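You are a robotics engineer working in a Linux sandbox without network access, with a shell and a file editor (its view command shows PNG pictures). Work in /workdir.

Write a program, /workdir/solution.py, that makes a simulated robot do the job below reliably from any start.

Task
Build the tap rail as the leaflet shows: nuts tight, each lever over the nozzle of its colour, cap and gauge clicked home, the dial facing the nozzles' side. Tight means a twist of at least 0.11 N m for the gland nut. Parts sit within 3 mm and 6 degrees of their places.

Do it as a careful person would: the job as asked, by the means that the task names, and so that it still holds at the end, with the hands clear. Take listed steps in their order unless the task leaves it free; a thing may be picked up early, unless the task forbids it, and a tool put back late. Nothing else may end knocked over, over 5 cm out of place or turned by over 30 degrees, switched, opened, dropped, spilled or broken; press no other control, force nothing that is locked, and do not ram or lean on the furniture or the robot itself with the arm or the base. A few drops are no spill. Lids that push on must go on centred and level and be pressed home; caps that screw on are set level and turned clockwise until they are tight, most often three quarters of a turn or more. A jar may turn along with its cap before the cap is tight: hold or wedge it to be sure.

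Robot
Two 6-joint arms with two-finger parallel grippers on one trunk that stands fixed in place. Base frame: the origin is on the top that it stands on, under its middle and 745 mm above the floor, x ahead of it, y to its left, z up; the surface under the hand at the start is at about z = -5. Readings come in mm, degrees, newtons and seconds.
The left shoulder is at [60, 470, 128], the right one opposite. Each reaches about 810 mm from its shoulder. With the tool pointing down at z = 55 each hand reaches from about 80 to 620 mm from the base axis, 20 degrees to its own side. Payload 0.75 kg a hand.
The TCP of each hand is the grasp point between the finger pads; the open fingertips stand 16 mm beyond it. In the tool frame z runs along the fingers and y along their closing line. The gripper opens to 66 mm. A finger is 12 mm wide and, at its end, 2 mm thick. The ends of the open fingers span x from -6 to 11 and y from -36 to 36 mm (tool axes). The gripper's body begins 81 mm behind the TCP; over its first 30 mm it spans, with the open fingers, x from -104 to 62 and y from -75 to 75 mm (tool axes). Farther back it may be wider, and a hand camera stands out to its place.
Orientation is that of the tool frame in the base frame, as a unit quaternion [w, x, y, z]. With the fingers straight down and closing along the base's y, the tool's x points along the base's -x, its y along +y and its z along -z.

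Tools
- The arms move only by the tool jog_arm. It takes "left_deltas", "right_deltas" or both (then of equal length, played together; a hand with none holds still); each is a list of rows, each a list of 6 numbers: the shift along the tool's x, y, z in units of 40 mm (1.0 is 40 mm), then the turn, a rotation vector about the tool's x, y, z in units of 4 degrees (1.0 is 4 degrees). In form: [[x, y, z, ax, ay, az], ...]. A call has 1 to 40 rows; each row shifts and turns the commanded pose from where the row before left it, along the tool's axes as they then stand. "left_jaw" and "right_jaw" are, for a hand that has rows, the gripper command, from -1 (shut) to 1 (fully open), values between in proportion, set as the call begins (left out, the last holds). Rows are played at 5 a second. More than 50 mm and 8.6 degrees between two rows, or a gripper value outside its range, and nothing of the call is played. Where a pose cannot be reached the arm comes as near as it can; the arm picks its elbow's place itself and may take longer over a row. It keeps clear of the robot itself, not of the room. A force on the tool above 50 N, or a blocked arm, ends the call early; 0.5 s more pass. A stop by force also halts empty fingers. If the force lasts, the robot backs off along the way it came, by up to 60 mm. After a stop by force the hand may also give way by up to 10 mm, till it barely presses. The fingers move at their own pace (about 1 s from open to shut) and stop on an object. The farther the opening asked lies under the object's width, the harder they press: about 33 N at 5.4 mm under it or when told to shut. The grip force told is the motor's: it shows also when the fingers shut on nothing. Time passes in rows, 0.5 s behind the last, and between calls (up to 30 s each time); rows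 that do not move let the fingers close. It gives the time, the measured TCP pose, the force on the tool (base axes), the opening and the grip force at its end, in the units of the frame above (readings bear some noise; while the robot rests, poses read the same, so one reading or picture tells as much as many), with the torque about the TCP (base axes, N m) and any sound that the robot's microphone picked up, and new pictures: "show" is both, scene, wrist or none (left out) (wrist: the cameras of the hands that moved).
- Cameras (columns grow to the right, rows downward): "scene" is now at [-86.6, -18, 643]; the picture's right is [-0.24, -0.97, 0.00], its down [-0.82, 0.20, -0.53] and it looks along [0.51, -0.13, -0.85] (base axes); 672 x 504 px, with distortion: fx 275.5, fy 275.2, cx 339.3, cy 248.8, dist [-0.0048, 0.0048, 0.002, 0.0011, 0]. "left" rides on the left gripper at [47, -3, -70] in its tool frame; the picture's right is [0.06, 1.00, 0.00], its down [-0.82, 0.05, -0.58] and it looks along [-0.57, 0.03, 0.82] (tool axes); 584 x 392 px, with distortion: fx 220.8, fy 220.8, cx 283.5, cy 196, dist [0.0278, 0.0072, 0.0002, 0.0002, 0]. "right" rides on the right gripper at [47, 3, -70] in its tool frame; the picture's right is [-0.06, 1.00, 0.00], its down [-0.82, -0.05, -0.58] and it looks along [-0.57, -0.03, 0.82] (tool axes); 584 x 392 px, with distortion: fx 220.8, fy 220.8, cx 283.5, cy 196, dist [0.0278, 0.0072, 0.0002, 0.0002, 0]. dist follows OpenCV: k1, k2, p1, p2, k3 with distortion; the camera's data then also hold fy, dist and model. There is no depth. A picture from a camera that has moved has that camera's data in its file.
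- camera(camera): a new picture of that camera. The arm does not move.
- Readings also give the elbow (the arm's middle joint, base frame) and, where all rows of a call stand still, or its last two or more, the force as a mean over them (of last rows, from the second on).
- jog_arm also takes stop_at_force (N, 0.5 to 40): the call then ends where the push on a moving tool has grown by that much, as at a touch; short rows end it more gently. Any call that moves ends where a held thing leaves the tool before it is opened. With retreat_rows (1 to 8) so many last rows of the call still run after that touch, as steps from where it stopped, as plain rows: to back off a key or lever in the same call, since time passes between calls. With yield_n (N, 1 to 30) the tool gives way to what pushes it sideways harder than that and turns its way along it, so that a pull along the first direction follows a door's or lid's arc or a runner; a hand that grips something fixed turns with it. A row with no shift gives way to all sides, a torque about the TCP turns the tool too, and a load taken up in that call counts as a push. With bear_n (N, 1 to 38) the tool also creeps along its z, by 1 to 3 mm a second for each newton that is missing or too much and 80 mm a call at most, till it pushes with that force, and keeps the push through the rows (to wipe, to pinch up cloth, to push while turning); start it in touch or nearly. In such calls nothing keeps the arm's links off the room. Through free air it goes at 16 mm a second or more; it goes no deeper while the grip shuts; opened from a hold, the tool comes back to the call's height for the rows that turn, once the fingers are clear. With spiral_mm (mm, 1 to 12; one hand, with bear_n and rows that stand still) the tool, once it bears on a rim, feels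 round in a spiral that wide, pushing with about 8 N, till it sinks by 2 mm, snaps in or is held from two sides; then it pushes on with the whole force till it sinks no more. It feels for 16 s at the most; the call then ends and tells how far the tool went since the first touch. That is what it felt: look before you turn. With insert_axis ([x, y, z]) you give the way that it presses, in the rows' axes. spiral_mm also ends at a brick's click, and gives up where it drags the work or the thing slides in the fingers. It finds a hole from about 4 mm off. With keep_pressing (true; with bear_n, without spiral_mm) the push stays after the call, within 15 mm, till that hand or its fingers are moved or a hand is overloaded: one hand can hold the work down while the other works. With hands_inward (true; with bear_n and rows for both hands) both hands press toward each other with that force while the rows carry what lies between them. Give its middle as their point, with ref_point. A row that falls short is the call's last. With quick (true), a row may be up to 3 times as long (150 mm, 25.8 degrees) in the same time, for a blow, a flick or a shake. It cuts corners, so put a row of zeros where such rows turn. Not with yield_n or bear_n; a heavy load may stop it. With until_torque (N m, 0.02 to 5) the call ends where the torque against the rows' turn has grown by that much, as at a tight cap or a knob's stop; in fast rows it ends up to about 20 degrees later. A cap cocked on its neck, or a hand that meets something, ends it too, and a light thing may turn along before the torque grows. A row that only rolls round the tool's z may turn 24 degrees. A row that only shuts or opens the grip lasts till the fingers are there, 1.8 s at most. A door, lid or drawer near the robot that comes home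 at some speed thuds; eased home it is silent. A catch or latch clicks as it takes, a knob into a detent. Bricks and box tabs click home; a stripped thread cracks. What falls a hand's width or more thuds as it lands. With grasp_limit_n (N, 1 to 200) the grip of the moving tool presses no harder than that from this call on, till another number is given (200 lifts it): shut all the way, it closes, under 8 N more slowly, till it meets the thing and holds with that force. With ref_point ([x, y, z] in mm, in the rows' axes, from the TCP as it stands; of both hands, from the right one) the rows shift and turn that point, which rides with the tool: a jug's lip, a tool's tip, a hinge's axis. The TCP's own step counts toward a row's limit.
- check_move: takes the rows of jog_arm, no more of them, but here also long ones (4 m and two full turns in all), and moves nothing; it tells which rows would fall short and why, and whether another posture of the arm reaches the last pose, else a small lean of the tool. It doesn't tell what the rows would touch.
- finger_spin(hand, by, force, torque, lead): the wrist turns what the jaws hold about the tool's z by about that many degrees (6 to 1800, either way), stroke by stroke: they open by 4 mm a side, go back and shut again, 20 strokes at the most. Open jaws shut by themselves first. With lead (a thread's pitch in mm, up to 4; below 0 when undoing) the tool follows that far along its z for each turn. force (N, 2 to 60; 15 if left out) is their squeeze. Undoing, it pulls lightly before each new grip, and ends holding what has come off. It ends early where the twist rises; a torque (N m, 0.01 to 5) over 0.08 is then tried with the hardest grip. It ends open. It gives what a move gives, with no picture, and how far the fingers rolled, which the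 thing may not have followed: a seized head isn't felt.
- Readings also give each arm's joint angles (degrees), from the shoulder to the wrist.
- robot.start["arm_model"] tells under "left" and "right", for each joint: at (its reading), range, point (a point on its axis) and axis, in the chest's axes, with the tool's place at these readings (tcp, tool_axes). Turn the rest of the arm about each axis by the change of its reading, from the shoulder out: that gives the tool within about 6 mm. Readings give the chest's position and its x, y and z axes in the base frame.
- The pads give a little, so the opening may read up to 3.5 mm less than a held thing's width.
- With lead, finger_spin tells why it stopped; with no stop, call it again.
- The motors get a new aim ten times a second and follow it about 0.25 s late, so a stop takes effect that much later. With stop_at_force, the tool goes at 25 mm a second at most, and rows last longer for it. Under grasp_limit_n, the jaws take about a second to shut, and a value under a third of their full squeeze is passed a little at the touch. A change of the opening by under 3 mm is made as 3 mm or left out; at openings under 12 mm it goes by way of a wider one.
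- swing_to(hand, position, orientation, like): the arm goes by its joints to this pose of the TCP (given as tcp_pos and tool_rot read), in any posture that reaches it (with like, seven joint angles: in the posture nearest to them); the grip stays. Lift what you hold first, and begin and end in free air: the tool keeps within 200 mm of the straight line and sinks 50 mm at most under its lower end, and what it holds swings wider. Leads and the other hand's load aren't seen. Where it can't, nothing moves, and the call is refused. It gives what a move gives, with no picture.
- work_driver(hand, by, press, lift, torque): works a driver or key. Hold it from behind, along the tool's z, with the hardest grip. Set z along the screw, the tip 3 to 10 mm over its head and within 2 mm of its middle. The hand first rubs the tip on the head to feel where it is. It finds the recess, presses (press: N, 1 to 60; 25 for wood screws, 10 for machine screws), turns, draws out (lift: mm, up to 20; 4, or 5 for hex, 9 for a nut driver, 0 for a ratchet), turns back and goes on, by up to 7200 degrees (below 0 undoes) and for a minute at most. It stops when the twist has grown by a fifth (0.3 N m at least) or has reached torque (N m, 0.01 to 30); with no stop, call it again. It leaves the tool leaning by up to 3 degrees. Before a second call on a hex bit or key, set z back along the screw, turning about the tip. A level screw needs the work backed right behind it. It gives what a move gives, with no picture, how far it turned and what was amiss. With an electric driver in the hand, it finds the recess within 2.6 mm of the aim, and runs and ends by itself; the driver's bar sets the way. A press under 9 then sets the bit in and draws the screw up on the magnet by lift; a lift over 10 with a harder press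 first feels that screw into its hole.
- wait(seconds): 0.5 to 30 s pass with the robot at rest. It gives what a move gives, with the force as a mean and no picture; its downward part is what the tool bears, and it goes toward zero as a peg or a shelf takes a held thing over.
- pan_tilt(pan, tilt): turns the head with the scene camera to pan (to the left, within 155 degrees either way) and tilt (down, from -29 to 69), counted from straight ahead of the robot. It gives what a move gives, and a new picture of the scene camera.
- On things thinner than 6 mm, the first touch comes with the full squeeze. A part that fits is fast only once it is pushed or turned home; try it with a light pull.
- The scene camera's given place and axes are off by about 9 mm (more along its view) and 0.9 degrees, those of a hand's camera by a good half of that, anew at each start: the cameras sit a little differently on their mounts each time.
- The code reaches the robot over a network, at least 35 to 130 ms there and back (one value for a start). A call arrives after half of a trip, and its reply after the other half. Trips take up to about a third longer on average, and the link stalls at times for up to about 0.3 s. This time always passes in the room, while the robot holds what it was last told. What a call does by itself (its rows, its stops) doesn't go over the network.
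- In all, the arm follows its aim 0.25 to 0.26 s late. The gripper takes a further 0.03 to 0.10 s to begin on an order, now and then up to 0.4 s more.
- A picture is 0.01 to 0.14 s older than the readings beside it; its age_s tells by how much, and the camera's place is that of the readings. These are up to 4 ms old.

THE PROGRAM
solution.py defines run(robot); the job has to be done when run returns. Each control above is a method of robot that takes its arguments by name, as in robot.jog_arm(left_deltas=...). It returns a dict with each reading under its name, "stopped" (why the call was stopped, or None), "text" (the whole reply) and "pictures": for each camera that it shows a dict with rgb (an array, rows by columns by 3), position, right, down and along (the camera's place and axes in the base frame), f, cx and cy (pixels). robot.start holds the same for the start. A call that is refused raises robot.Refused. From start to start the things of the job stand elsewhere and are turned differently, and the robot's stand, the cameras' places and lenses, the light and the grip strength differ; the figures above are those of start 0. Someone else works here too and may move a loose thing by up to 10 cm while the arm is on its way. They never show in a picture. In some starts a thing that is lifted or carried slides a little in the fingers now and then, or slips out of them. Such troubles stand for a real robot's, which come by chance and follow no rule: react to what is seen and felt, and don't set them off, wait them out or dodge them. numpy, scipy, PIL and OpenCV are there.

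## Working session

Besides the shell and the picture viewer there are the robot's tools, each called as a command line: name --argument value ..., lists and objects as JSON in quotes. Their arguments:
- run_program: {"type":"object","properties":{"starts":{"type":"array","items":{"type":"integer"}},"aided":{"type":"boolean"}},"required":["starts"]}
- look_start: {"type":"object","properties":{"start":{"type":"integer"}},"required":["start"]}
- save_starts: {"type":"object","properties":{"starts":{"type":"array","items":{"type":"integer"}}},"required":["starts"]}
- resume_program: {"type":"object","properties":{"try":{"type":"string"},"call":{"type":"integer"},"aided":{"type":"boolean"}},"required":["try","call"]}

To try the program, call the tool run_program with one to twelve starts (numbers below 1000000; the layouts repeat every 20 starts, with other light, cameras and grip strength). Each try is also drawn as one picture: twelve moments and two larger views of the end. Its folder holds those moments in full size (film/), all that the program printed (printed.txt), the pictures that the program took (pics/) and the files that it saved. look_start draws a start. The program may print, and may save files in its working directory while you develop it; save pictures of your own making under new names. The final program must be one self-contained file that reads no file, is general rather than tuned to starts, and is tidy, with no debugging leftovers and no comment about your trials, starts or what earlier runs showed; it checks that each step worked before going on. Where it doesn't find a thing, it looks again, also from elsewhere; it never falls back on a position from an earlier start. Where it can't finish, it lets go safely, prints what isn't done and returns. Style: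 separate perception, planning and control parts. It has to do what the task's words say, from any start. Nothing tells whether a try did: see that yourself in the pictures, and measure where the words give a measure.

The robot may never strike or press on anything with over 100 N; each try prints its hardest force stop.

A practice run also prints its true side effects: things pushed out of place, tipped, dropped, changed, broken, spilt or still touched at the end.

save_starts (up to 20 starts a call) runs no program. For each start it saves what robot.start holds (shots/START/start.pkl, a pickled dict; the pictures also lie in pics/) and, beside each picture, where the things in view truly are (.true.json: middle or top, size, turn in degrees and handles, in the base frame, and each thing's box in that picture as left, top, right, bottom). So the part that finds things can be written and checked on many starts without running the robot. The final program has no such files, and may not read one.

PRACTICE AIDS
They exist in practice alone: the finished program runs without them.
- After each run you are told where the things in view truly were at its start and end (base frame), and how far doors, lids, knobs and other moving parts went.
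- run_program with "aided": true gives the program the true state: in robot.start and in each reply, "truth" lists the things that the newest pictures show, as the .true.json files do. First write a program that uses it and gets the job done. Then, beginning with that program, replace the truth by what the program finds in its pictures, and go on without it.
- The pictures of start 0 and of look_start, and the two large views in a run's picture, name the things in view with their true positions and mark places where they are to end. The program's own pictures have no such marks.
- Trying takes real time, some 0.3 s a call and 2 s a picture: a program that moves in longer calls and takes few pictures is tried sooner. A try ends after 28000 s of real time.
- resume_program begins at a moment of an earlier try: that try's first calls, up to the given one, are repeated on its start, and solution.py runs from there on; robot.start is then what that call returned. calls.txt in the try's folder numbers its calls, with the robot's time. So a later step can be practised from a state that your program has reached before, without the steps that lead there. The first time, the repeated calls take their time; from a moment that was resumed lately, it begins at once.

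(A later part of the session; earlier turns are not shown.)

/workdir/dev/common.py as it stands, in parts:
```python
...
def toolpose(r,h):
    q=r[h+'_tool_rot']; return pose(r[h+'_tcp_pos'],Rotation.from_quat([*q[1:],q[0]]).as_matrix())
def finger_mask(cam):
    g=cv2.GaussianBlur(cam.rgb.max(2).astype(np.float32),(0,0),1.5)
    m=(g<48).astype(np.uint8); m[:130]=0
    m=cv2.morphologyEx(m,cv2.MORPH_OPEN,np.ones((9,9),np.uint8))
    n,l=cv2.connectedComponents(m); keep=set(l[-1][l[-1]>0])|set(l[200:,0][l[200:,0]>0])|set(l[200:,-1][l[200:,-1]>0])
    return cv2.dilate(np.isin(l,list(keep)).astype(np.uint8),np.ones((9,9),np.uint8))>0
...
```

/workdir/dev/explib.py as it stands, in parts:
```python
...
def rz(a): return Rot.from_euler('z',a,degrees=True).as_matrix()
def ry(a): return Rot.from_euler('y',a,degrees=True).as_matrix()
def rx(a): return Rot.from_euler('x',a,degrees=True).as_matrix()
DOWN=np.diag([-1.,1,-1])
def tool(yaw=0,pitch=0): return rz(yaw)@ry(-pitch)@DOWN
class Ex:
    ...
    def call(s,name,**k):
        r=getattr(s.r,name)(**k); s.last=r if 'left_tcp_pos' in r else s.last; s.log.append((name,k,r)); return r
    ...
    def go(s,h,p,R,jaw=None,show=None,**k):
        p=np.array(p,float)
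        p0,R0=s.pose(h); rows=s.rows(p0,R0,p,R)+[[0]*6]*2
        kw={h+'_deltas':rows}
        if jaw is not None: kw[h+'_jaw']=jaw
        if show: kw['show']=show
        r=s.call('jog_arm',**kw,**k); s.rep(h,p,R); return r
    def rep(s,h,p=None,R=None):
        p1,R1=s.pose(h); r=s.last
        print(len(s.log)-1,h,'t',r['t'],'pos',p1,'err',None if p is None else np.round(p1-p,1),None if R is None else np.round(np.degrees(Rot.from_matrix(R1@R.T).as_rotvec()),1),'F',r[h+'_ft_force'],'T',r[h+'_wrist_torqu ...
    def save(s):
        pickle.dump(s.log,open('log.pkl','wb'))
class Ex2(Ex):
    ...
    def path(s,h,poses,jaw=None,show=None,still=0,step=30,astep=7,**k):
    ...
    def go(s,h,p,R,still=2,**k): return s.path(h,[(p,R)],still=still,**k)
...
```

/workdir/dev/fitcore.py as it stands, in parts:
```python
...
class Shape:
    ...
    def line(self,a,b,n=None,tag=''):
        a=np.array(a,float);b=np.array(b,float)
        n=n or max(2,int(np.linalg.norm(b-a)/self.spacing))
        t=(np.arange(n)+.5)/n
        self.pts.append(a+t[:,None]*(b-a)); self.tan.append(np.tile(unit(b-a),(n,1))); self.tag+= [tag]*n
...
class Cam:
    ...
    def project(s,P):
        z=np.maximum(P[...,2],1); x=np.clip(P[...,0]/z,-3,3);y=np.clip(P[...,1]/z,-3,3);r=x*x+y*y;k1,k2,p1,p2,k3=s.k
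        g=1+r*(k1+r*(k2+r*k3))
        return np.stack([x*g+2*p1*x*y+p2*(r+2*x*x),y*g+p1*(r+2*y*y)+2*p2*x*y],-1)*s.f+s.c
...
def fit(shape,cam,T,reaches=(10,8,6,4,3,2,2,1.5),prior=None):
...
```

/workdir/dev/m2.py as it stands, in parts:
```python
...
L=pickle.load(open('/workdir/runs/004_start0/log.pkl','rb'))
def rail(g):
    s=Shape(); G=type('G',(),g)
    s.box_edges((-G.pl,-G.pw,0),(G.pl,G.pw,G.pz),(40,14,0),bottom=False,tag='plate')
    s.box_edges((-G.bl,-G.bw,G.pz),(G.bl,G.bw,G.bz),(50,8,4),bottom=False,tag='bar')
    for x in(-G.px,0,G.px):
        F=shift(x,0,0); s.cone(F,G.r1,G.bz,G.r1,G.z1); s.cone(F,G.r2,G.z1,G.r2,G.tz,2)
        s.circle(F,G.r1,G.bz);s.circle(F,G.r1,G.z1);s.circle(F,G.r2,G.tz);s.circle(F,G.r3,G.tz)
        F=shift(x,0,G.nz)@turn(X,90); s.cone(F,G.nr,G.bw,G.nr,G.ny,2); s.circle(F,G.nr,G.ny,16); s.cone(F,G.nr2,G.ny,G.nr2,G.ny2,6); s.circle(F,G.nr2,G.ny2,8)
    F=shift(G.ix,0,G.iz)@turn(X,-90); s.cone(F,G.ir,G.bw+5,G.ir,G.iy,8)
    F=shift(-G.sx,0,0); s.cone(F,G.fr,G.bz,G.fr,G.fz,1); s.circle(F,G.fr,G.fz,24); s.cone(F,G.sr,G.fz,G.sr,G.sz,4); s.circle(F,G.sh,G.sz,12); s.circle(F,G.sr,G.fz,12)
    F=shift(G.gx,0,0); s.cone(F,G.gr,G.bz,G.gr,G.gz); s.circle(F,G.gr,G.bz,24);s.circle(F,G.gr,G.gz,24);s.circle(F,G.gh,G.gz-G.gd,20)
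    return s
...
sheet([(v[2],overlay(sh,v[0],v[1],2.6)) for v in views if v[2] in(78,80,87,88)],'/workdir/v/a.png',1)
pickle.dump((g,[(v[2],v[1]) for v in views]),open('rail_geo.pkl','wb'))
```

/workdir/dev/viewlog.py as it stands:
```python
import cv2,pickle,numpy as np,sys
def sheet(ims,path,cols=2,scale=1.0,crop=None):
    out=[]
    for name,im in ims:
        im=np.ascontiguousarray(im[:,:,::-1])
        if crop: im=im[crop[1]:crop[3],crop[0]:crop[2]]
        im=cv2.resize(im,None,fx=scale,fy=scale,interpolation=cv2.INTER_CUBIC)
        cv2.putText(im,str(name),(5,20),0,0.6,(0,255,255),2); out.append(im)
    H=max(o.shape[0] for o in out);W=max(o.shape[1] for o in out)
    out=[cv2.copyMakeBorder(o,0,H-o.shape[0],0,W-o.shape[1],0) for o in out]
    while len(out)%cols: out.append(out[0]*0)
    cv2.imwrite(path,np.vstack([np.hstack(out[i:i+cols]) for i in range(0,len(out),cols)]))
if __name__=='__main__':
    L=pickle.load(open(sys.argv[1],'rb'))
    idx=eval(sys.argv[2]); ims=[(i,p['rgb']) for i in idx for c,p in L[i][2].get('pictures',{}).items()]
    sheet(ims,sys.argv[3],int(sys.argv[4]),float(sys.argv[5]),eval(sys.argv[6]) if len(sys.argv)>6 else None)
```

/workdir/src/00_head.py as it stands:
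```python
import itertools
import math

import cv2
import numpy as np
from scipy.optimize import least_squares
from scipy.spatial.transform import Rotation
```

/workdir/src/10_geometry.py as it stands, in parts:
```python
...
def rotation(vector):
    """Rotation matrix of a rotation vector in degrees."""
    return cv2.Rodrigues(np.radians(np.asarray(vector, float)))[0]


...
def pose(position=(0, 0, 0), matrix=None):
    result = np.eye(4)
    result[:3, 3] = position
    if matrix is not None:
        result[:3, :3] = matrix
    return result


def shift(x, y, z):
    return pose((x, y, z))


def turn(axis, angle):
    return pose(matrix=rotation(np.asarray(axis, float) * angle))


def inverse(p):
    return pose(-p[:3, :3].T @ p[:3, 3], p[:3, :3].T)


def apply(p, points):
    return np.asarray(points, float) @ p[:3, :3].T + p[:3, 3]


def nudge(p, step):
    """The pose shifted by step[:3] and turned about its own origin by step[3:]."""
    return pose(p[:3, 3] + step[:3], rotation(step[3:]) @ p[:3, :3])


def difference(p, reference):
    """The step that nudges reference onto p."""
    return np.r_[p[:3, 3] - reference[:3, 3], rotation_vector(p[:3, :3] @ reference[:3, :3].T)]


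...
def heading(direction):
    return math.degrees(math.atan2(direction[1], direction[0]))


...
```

View /workdir/v/a.png

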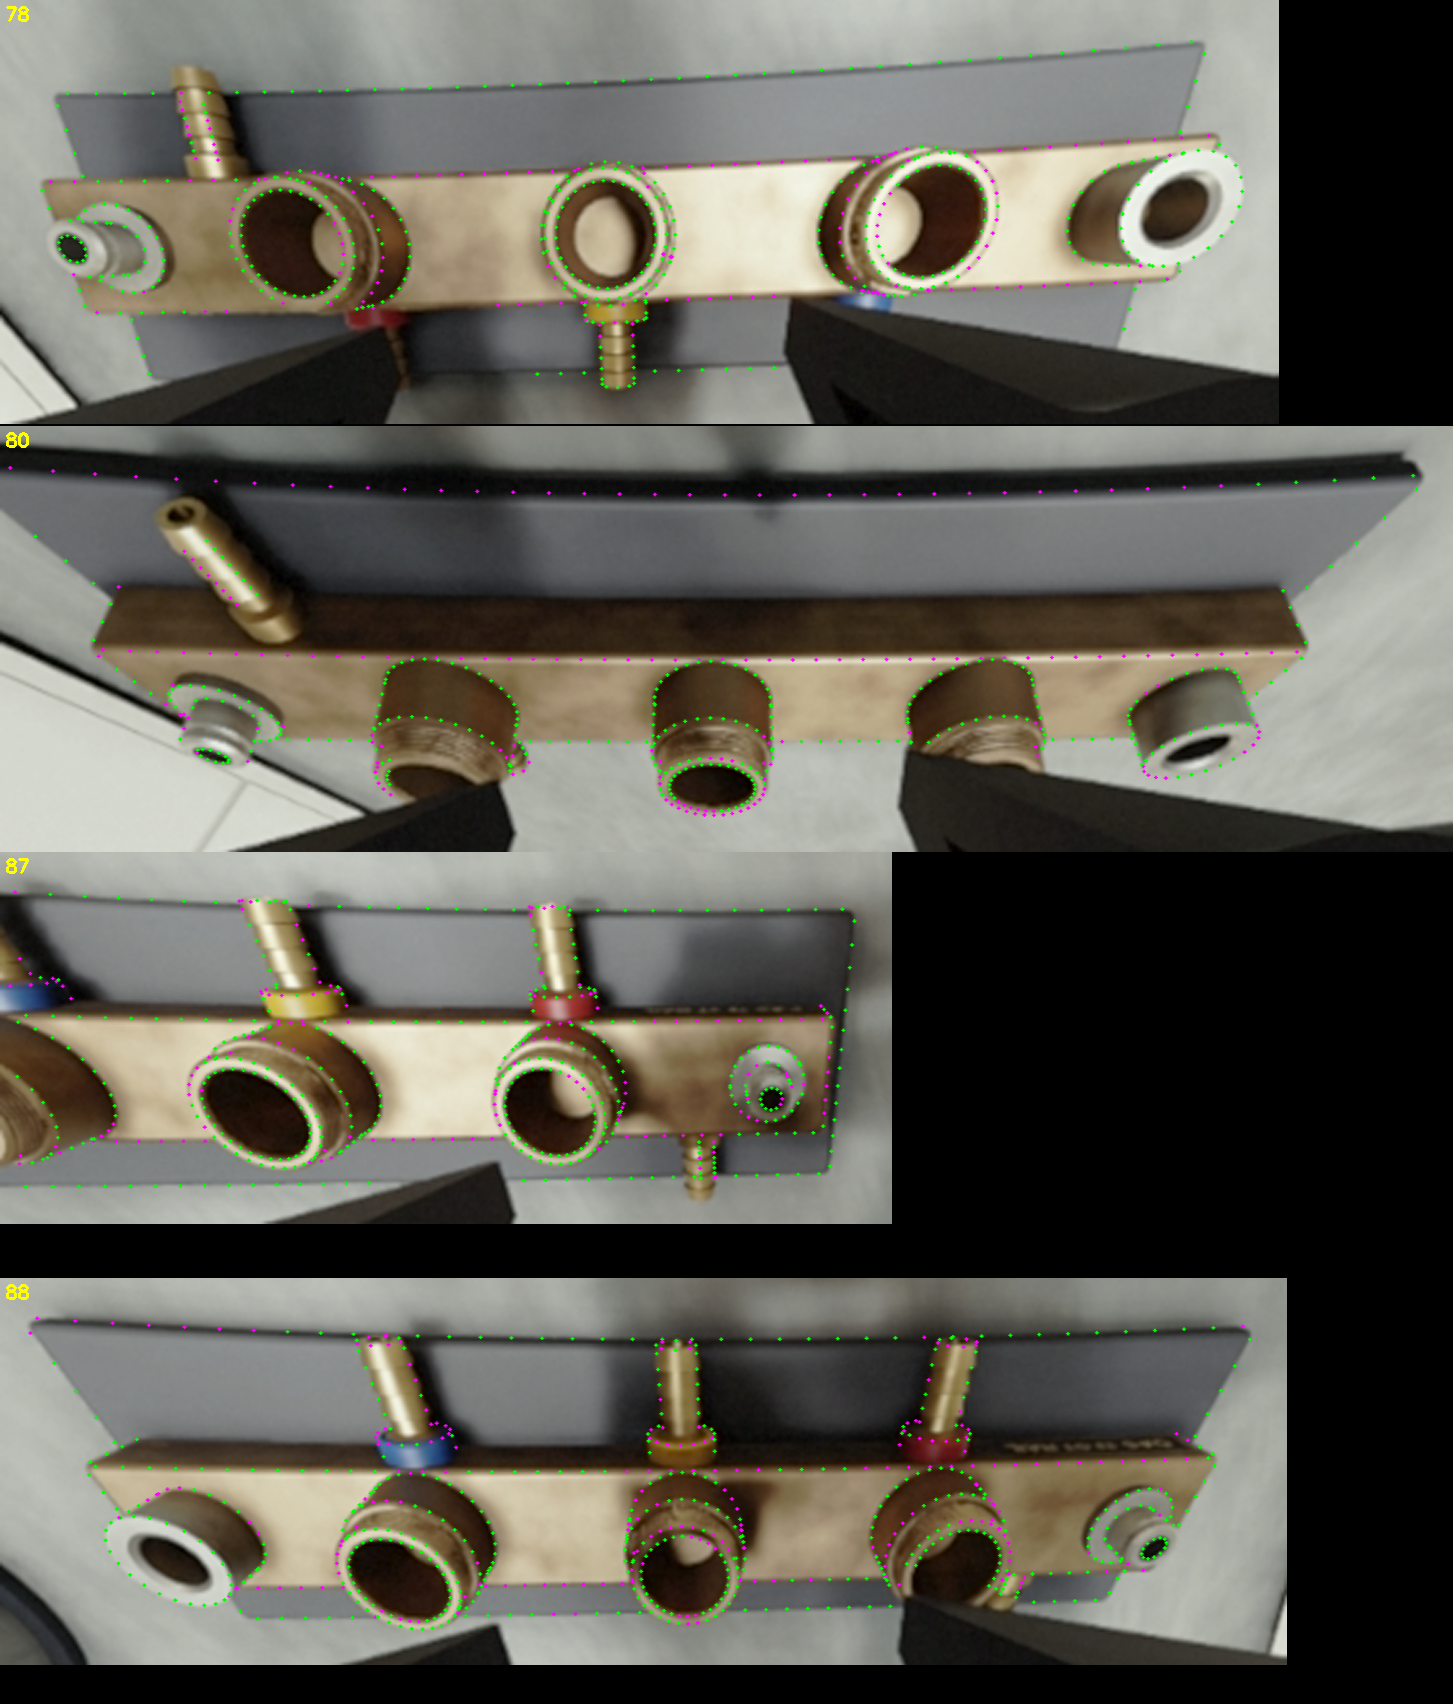

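```bash
cd /workdir && cat > dev/kin.py <<'EOF'
SIDE={'left':-1,'right':1}
LIM=np.array([[-175,175],[-104,70],[12,178],[-175,175],[-105,126],[-175,175.]])
def frames(h,q):
    s=SIDE[h]; T=shift(60,-470*s,128); out=[]
    for pre,ax,a in zip([(0,0,0),(0,0,0),(60,0,300),(0,0,0),(0,0,300),(0,0,0)],[s*Z,Y,Y,s*Z,Y,s*Z],q):
        T=T@shift(*pre)@turn(ax,a); out.append((T,T[:3,:3]@ax))
    return out
def fk(h,q): return frames(h,q)[-1][0]@shift(0,0,199.7)
def jac(h,q):
    fr=frames(h,q); p=(fr[-1][0]@shift(0,0,199.7))[:3,3]
    return np.array([np.r_[np.radians(np.cross(a,p-T[:3,3])),a] for T,a in fr]).T
def ik(h,T):
    s=SIDE[h]; w=apply(T,(0,0,-199.7))-[60,-470*s,128]; a=math.hypot(60,300); b=300; r=math.hypot(w[0],w[1]); d=math.hypot(r,w[2])
    if d>a+b-1: return None
    q1=heading(w); off=math.degrees(math.atan2(60,300))
    up=math.degrees(math.atan2(r,w[2])-math.acos((a*a+d*d-b*b)/(2*a*d))); el=180-math.degrees(math.acos((a*a+b*b-d*d)/(2*a*b)))
    q2=up-off;q3=el+off
    R=(rotation(Z*q1)@rotation(Y*(q2+q3))).T@T[:3,:3]
    q5=math.degrees(math.acos(np.clip(R[2,2],-1,1))); q4=math.degrees(math.atan2(R[1,2],R[0,2])); q6=math.degrees(math.atan2(R[2,1],-R[2,0]))
    return np.array([s*q1,q2,q3,s*q4,q5,s*q6])
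def joints(r,h): return np.array(r[h+'_joint angles'])[[0,1,3,4,5,6]]
EOF
cat > dev/e3.py <<'EOF'
def run(robot):
    e=Ex2(robot); rng=np.random.default_rng(1)
    tr={t['name']:t for t in robot.start['truth']}; rail=tr['tap rail']; z0=rail['foot_top_z'][0]
    park={'left':np.array([250,400,280.]),'right':np.array([250,-400,280.])}
    def okay(h,p,R):
        q=ik(h,pose(p,R)); return q is not None and (q>LIM[:,0]+8).all() and (q<LIM[:,1]-12).all() and q[4]>15 and abs(q[3])<70
    def goj(h,p,R,**k):
        qa=ik(h,pose(*e.c[h])); qb=ik(h,pose(p,R)); n=int(max(1,np.abs(qb-qa).max()/25))
        ps=[fk(h,qa+(qb-qa)*(i+1)/n) for i in range(n)]
        return e.path(h,[(T[:3,3],T[:3,:3]) for T in ps],still=2,step=40,astep=8,**k)
    try:
        for h in park:
            r=e.call('swing_to',hand=h,position=list(park[h]),orientation=[0,0,1,0]); e.c[h]=(park[h],DOWN); e.rep(h,*e.c[h])
        e.call('pan_tilt',pan=0,tilt=58)
        for h in('right','left'):
            for j in (1,0.3,-0.3,-1,1): e.go(h,e.c[h][0],DOWN,jaw=j,still=6,show='wrist' if j<1 else None)
            goj(h,np.array([280,-150*SIDE[h],200.]),DOWN)
            n=0
            while n<22:
                pt=np.array(rail['centre'])+rz(rail['yaw'])[:,0]*rng.uniform(-70,70)
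                R=rz(rng.uniform(0,360)); v=rng.normal(0,11,2); R=rx(v[0])@ry(v[1])@R@DOWN
                d=R@np.array([-np.sin(.3),0,np.cos(.3)]); p=pt-d*rng.uniform(165,250)-R@np.array([47,0,-70.])
                if not okay(h,p,R) or p[0]>340 or p[0]<170 or p[2]<z0+100: continue
                if np.abs(ik(h,pose(p,R))-ik(h,pose(*e.c[h]))).max()>110: continue
                goj(h,p,R,show='wrist'); n+=1
            goj(h,np.array([280,-150*SIDE[h],220.]),DOWN); goj(h,park[h],DOWN)
        if abs(rail['centre'][0]-255)<2:
            h='right'
            for pt,dist,yaw,pitch in [([290,-350,10],300,0,0),([282,-255,16],140,0,0),([282,-255,16],160,70,25),([282,-255,16],150,150,0),([303,-324,12],130,0,0),([303,-324,12],150,80,20),([303,-324,12],140,170,0),([239,-352,12],140,0,-10),([239,-352,12],140,60,0),([336,-438,11],150,0,20)]:
                R=tool(yaw,pitch); d=R@np.array([-np.sin(.3),0,np.cos(.3)]); p=np.array(pt)-d*dist-R@np.array([47,0,-70.])
                if ik(h,pose(p,R)) is not None: goj(h,p,R,show='wrist')
            goj(h,park[h],DOWN)
            goj('left',np.array([300,90,170.]),tool(-90,50)); goj('right',np.array([300,-110,120.]),tool(0))
            e.call('camera',camera='left'); goj('right',np.array([300,-110,120.]),tool(90)); e.call('camera',camera='left')
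            goj('right',np.array([300,-110,120.]),tool(-88)); e.call('camera',camera='left')
    finally:
        e.save()
EOF
sed -i "s/^    def rep(s,h,p=None,R=None):/    def rep(s,h,p=None,R=None):\n        if not s.last['stopped']: return/" dev/explib.py
cat src/00_head.py src/10_geometry.py dev/kin.py dev/explib.py dev/e3.py > solution.py; cd dev; python3 -c "
from common import *
exec(open('kin.py').read())
L=pickle.load(open('../runs/004_start0/log.pkl','rb'))
for i in (0,80,86,101,106):
  for h in SIDE:
    r=L[i][2]; print(difference(fk(h,joints(r,h)),toolpose(r,h)), ik(h,toolpose(r,h))-joints(r,h))
"
```

```text
[-0.04 -0.28 -0.41  0.    0.02 -0.06] [-0.02 -0.05  0.   -0.02  0.03  0.04]
[ 0.38  0.3  -0.03 -0.07  0.08  0.07] [-0.   -0.17  0.22  0.01 -0.15  0.07]
[ 0.4   0.12  0.29 -0.03  0.06 -0.03] [ 0.12 -0.11  0.13 -0.05 -0.08  0.14]
[ 0.3   0.62  0.4   0.09 -0.01  0.09] [ 0.05 -0.05  0.12 -0.3  -0.01  0.38]
[ 0.5   0.12  0.29 -0.03  0.06 -0.03] [ 0.13 -0.12  0.14 -0.05 -0.07  0.15]
[ 0.56  0.18 -0.44 -0.   -0.06  0.03] [ 0.03 -0.07  0.03  0.06  0.07  0.05]
[ 0.29 -0.05 -0.28  0.17 -0.07 -0.02] [ 0.01 -0.12  0.08 -0.05 -0.12  0.17]
[ 0.52  0.37 -0.14  0.1   0.09  0.07] [ 0.04 -0.15  0.15 -0.12 -0.05  0.07]
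[ 0.01  0.15 -0.22  0.12  0.09 -0.01] [ 0.01 -0.08  0.05 -0.04 -0.1   0.11]
[ 0.42  0.37 -0.14  0.1   0.09  0.07] [ 0.03 -0.13  0.13 -0.12 -0.05  0.06]
```

run_program --starts '[0,6,9]' --aided true

```text
start 0: the program ran to its end; ended at 208 s after 81 calls; force stops 0; side effects: none; picture: runs/005_start0/film.png
truly, at the start (base frame, mm): tap rail middle [255.0, -63.0, 22.0], turned 158.0 degrees; taper plug middle [369.0, 226.0, 32.0], turned 14.0 degrees; red tap lever middle [239.0, -352.0, 12.0], turned 134.0 degrees; taper plug middle [187.0, 124.0, 32.0], turned -41.0 degrees; yellow tap lever middle [336.0, -438.0, 11.0], turned 45.0 degrees; taper plug middle [358.0, 332.0, 22.0], turned -125.0 degrees; blue tap lever middle [303.0, -324.0, 12.0], turned -6.0 degrees; gland nut middle [357.0, 129.0, 12.0], turned 130.0 degrees; gland nut middle [246.0, 317.0, 12.0], turned -12.0 degrees; gland nut middle [265.0, 168.0, 12.0], turned -83.0 degrees; blanking cap middle [198.0, 294.0, 15.0], turned 74.0 degrees; pressure gauge middle [282.0, -255.0, 16.0], turned 65.0 degrees; tap rail parts board middle [260.0, 221.0, 8.0], turned -89.0 degrees; tap rail leaflet middle [528.0, -64.0, 127.0], turned -87.0 degrees; tap rail parts board middle [274.0, -347.0, 7.0], turned -75.0 degrees
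truly, at the end (base frame, mm): tap rail middle [255.0, -63.0, 22.0], turned 158.0 degrees; taper plug middle [369.0, 226.0, 32.0], turned 14.0 degrees; red tap lever middle [239.0, -352.0, 12.0], turned 134.0 degrees; taper plug middle [187.0, 124.0, 32.0], turned -41.0 degrees; yellow tap lever middle [336.0, -438.0, 11.0], turned 45.0 degrees; taper plug middle [358.0, 332.0, 22.0], turned -125.0 degrees; blue tap lever middle [303.0, -324.0, 12.0], turned -6.0 degrees; gland nut middle [357.0, 129.0, 12.0], turned 130.0 degrees; gland nut middle [246.0, 317.0, 12.0], turned -12.0 degrees; gland nut middle [265.0, 168.0, 12.0], turned -83.0 degrees; blanking cap middle [198.0, 294.0, 15.0], turned 74.0 degrees; pressure gauge middle [282.0, -255.0, 16.0], turned 65.0 degrees; tap rail parts board middle [260.0, 221.0, 8.0], turned -89.0 degrees; tap rail leaflet middle [528.0, -64.0, 127.0], turned -87.0 degrees; tap rail parts board middle [274.0, -347.0, 7.0], turned -75.0 degrees

start 6: the program ran to its end; ended at 156 s after 63 calls; force stops 0; side effects: none; picture: runs/005_start6/film.png
truly, at the start (base frame, mm): tap rail middle [282.0, -24.0, 18.0], turned -33.0 degrees; taper plug middle [489.0, 217.0, 12.0], turned -65.0 degrees; red tap lever middle [403.0, -392.0, 8.0], turned -129.0 degrees; taper plug middle [296.0, 257.0, 29.0], turned 141.0 degrees; yellow tap lever middle [253.0, -396.0, 8.0], turned -109.0 degrees; taper plug middle [244.0, 168.0, 29.0], turned 62.0 degrees; blue tap lever middle [264.0, -294.0, 8.0], turned -170.0 degrees; gland nut middle [345.0, 364.0, 6.0], turned -120.0 degrees; gland nut middle [418.0, 149.0, 7.0], turned -129.0 degrees; gland nut middle [354.0, 130.0, -2.0], turned -64.0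 degrees; blanking cap middle [264.0, 332.0, 12.0], turned 164.0 degrees; pressure gauge middle [338.0, -220.0, 12.0], turned -57.0 degrees; tap rail parts board middle [353.0, 258.0, 4.0], turned -93.0 degrees; tap rail parts board middle [319.0, -301.0, 4.0], turned -93.0 degrees; tap rail leaflet middle [600.0, 9.0, 124.0], turned -89.0 degrees
truly, at the end (base frame, mm): tap rail middle [282.0, -24.0, 18.0], turned -33.0 degrees; taper plug middle [489.0, 217.0, 12.0], turned -65.0 degrees; red tap lever middle [403.0, -392.0, 8.0], turned -129.0 degrees; taper plug middle [296.0, 257.0, 29.0], turned 141.0 degrees; yellow tap lever middle [253.0, -396.0, 8.0], turned -109.0 degrees; taper plug middle [244.0, 168.0, 29.0], turned 62.0 degrees; blue tap lever middle [264.0, -294.0, 8.0], turned -170.0 degrees; gland nut middle [345.0, 364.0, 6.0], turned -120.0 degrees; gland nut middle [418.0, 149.0, 7.0], turned -129.0 degrees; gland nut middle [354.0, 130.0, -2.0], turned -64.0 degrees; blanking cap middle [264.0, 332.0, 12.0], turned 164.0 degrees; pressure gauge middle [338.0, -220.0, 12.0], turned -57.0 degrees; tap rail parts board middle [319.0, -301.0, 4.0], turned -93.0 degrees; tap rail parts board middle [353.0, 258.0, 4.0], turned -93.0 degrees

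start 9: the program ran to its end; ended at 155 s after 63 calls; force stops 0; side effects: none; picture: runs/005_start9/film.png
truly, at the start (base frame, mm): tap rail middle [284.0, 15.0, 17.0], turned -31.0 degrees; taper plug middle [307.0, 465.0, 0.0], turned -176.0 degrees; red tap lever middle [405.0, -332.0, 5.0], turned 23.0 degrees; taper plug middle [331.0, 350.0, 28.0], turned -83.0 degrees; yellow tap lever middle [483.0, -252.0, 7.0], turned 40.0 degrees; taper plug middle [285.0, 386.0, 28.0], turned -143.0 degrees; blue tap lever middle [348.0, -242.0, 7.0], turned -131.0 degrees; gland nut middle [244.0, 257.0, 7.0], turned -89.0 degrees; gland nut middle [284.0, 330.0, 7.0], turned -167.0 degrees; gland nut middle [325.0, 176.0, -3.0], turned -81.0 degrees; blanking cap middle [162.0, 354.0, 0.0], turned -131.0 degrees; pressure gauge middle [415.0, -156.0, 11.0], turned 75.0 degrees; tap rail parts board middle [310.0, 319.0, 3.0], turned -83.0 degrees; tap rail parts board middle [370.0, -226.0, 3.0], turned -86.0 degrees; tap rail leaflet middle [615.0, -5.0, 123.0], turned -82.0 degrees
truly, at the end (base frame, mm): tap rail middle [284.0, 15.0, 17.0], turned -31.0 degrees; taper plug middle [307.0, 465.0, 0.0], turned -176.0 degrees; red tap lever middle [405.0, -332.0, 5.0], turned 23.0 degrees; taper plug middle [331.0, 350.0, 28.0], turned -83.0 degrees; yellow tap lever middle [483.0, -252.0, 7.0], turned 40.0 degrees; taper plug middle [285.0, 386.0, 28.0], turned -143.0 degrees; blue tap lever middle [348.0, -242.0, 7.0], turned -131.0 degrees; gland nut middle [244.0, 257.0, 7.0], turned -89.0 degrees; gland nut middle [284.0, 330.0, 7.0], turned -167.0 degrees; gland nut middle [325.0, 176.0, -3.0], turned -81.0 degrees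; blanking cap middle [162.0, 354.0, 0.0], turned -131.0 degrees; pressure gauge middle [415.0, -156.0, 11.0], turned 75.0 degrees; tap rail parts board middle [310.0, 319.0, 3.0], turned -83.0 degrees; tap rail parts board middle [370.0, -226.0, 3.0], turned -86.0 degrees
```

```bash
cd /workdir; python3 -c "
import pickle
L=pickle.load(open('runs/005_start0/log.pkl','rb'))
print([(i,list(r.get('pictures',{})),r['right_gripper_width']) for i,(n,k,r) in enumerate(L) if r.get('pictures') and (i>60 or i<9)])
"; python3 dev/viewlog.py runs/005_start0/log.pkl "range(64,74)" v/a.png 3 1.5 "(120,0,470,230)";  python3 dev/viewlog.py runs/005_start0/log.pkl "[5,6,7,77,79,81]" v/b.png 3 0.9
```

```text
Traceback (most recent call last):
  File "<string>", line 4, in <module>
    print([(i,list(r.get('pictures',{})),r['right_gripper_width']) for i,(n,k,r) in enumerate(L) if r.get('pictures') and (i>60 or i<9)])
                                         ~^^^^^^^^^^^^^^^^^^^^^^^
KeyError: 'right_gripper_width'
```

View /workdir/v/a.png

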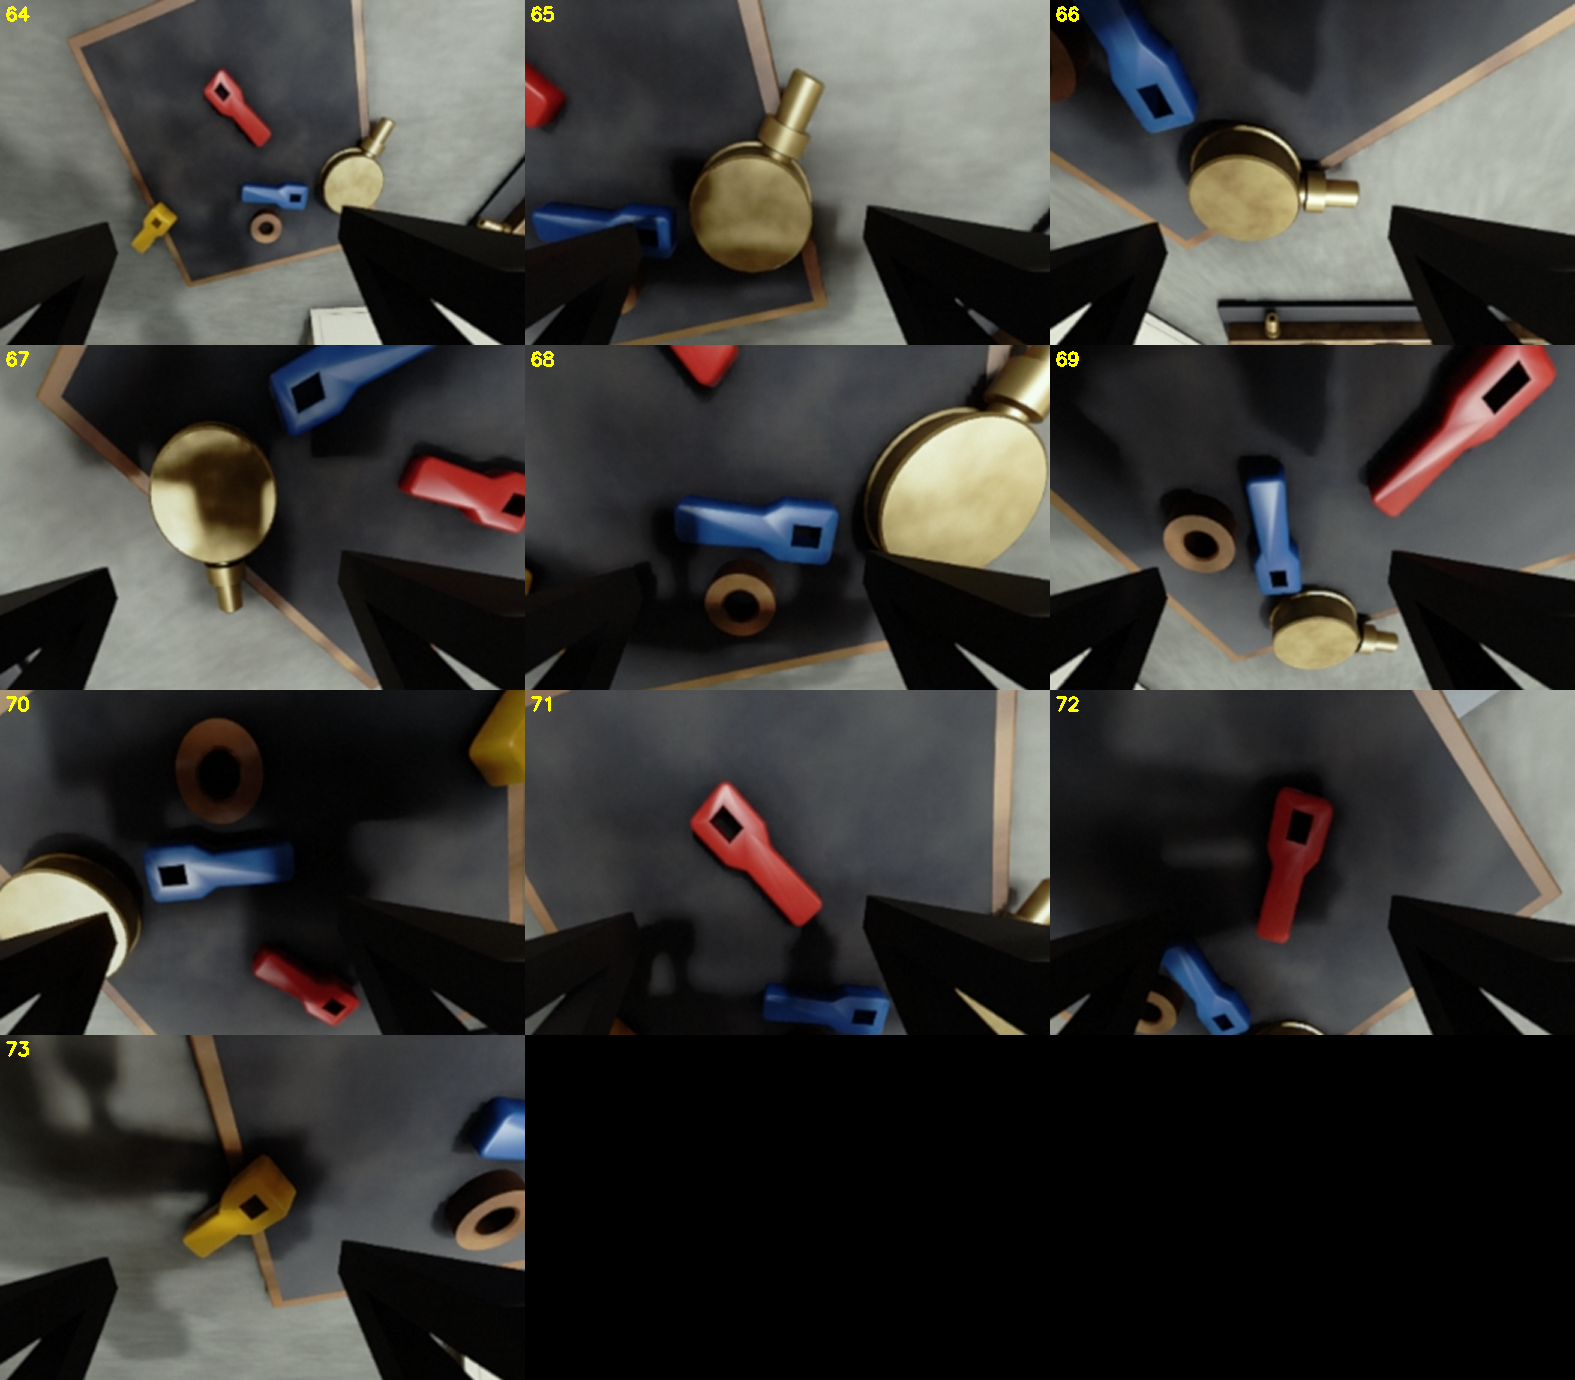

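View /workdir/v/b.png

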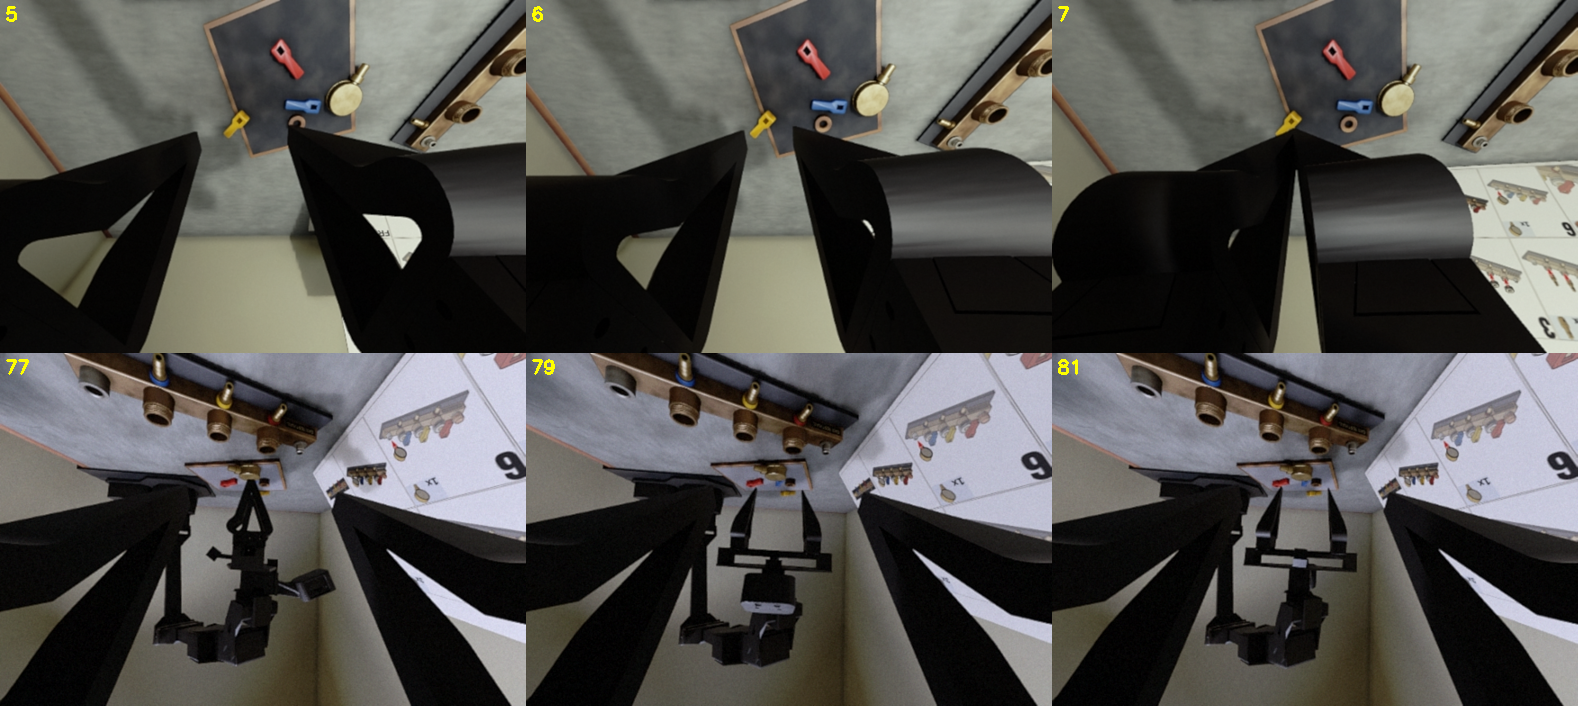

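```bash
cd /workdir/dev; cat > m3.py <<'EOF'
from common import *
exec(open('kin.py').read())
L=pickle.load(open('../runs/005_start0/log.pkl','rb'))
out=[]
for i,ax in((77,0),(81,1)):
    c=Cam(L[i][2]['pictures']['left']); T=toolpose(L[i-1][2],'right')
    u,v=np.meshgrid(np.arange(-130,130,.35),np.arange(-240,40,.35)); P=np.zeros(u.shape+(3,)); P[...,ax]=u;P[...,2]=v
    m=c.project(apply(inverse(c.pose)@T,P)).astype(np.float32)
    im=cv2.remap((255*(c.rgb/255.)**.5).astype(np.uint8),m,None,cv2.INTER_CUBIC)
    for k in range(-120,130,20): cv2.line(im,(int((k+130)/.35),0),(int((k+130)/.35),800),(255,0,0) if k==0 else (0,160,0),1)
    for k in range(-220,40,20): cv2.line(im,(0,int((k+240)/.35)),(800,int((k+240)/.35)),(255,0,0) if k==0 else (0,160,0),1)
    out.append((i,im))
sheet(out,'../v/a.png',2)
EOF
python3 m3.py
cat > m4.py <<'EOF'
from common import *
exec(open('kin.py').read())
src=open('m2.py').read(); exec(src[src.index('def rail'):src.index('g=dict(')])
g,_=pickle.load(open('rail_geo.pkl','rb')); g.update(ix=-104,iz=19,ir=4.6,iy=39); sh=rail(g)
rng=np.random.default_rng(0); res={}
for st in(0,6,9):
    L=pickle.load(open(f'../runs/005_start{st}/log.pkl','rb')); t=[x for x in L[0][2]['truth'] if x['name']=='tap rail'][0]
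    W=pose(t['centre'][:2]+[t['foot_top_z'][0]],rotation(Z*t['yaw']))
    for h in SIDE:
        D=[]; last=np.eye(4)
        for i,(n,k,r) in enumerate(L[:63]):
            if n!='jog_arm' or h not in r.get('pictures',{}) or r[h+'_gripper_width']<60: continue
            c=Cam(r['pictures'][h]); c.mask=finger_mask(c); T0=inverse(c.pose)@W; best=(None,0)
            for tr in range(25):
                T1=last@T0 if tr==0 else nudge(last@T0 if tr%2 else T0,rng.normal(0,1,6)*[7,7,5,1,1,1.5])
                T,s=fit(sh,c,T1,(14,12,10,8,6,4,3,2,1.5))
                if s>best[1]: best=(T,s)
                if s>0.58: break
            T,s=best
            if s>.55: last=T@inverse(T0); D.append(dict(i=i,T=T,cam=c.pose,tool=toolpose(r,h),q=joints(r,h),qc=ik(h,pose(*k['cmd'][1:])),F=np.r_[r[h+'_mean force'],r[h+'_wrist_torque']],s=s,W=W))
        print(st,h,len(D),np.round([d['s'] for d in D],2)); res[st,h]=D
pickle.dump(res,open('cal.pkl','wb'))
EOF
time python3 m4.py
```

```text
0 left 22 [0.71 0.8  0.75 0.72 0.8  0.76 0.79 0.83 0.72 0.72 0.84 0.79 0.76 0.79 0.73 0.71 0.79 0.67 0.79 0.69 0.8  0.76]
0 right 22 [0.77 0.8  0.82 0.82 0.83 0.8  0.87 0.76 0.86 0.86 0.86 0.85 0.66 0.68 0.81 0.81 0.82 0.74 0.82 0.85 0.8  0.7 ]
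6 left 22 [0.86 0.87 0.78 0.59 0.73 0.87 0.58 0.79 0.81 0.78 0.81 0.71 0.73 0.84 0.82 0.88 0.8  0.79 0.82 0.85 0.86 0.89]
6 right 19 [0.64 0.69 0.84 0.78 0.82 0.83 0.87 0.82 0.85 0.6  0.82 0.81 0.8  0.84 0.76 0.62 0.8  0.85 0.83]
9 left 22 [0.62 0.83 0.84 0.89 0.82 0.7  0.86 0.73 0.85 0.84 0.87 0.91 0.83 0.81 0.86 0.8  0.81 0.81 0.79 0.81 0.83 0.67]
9 right 22 [0.78 0.76 0.78 0.74 0.77 0.83 0.59 0.78 0.86 0.84 0.86 0.85 0.76 0.62 0.66 0.68 0.78 0.59 0.79 0.79 0.81 0.62]
real	0m17.684s
user	0m17.460s
sys	0m0.205s
```

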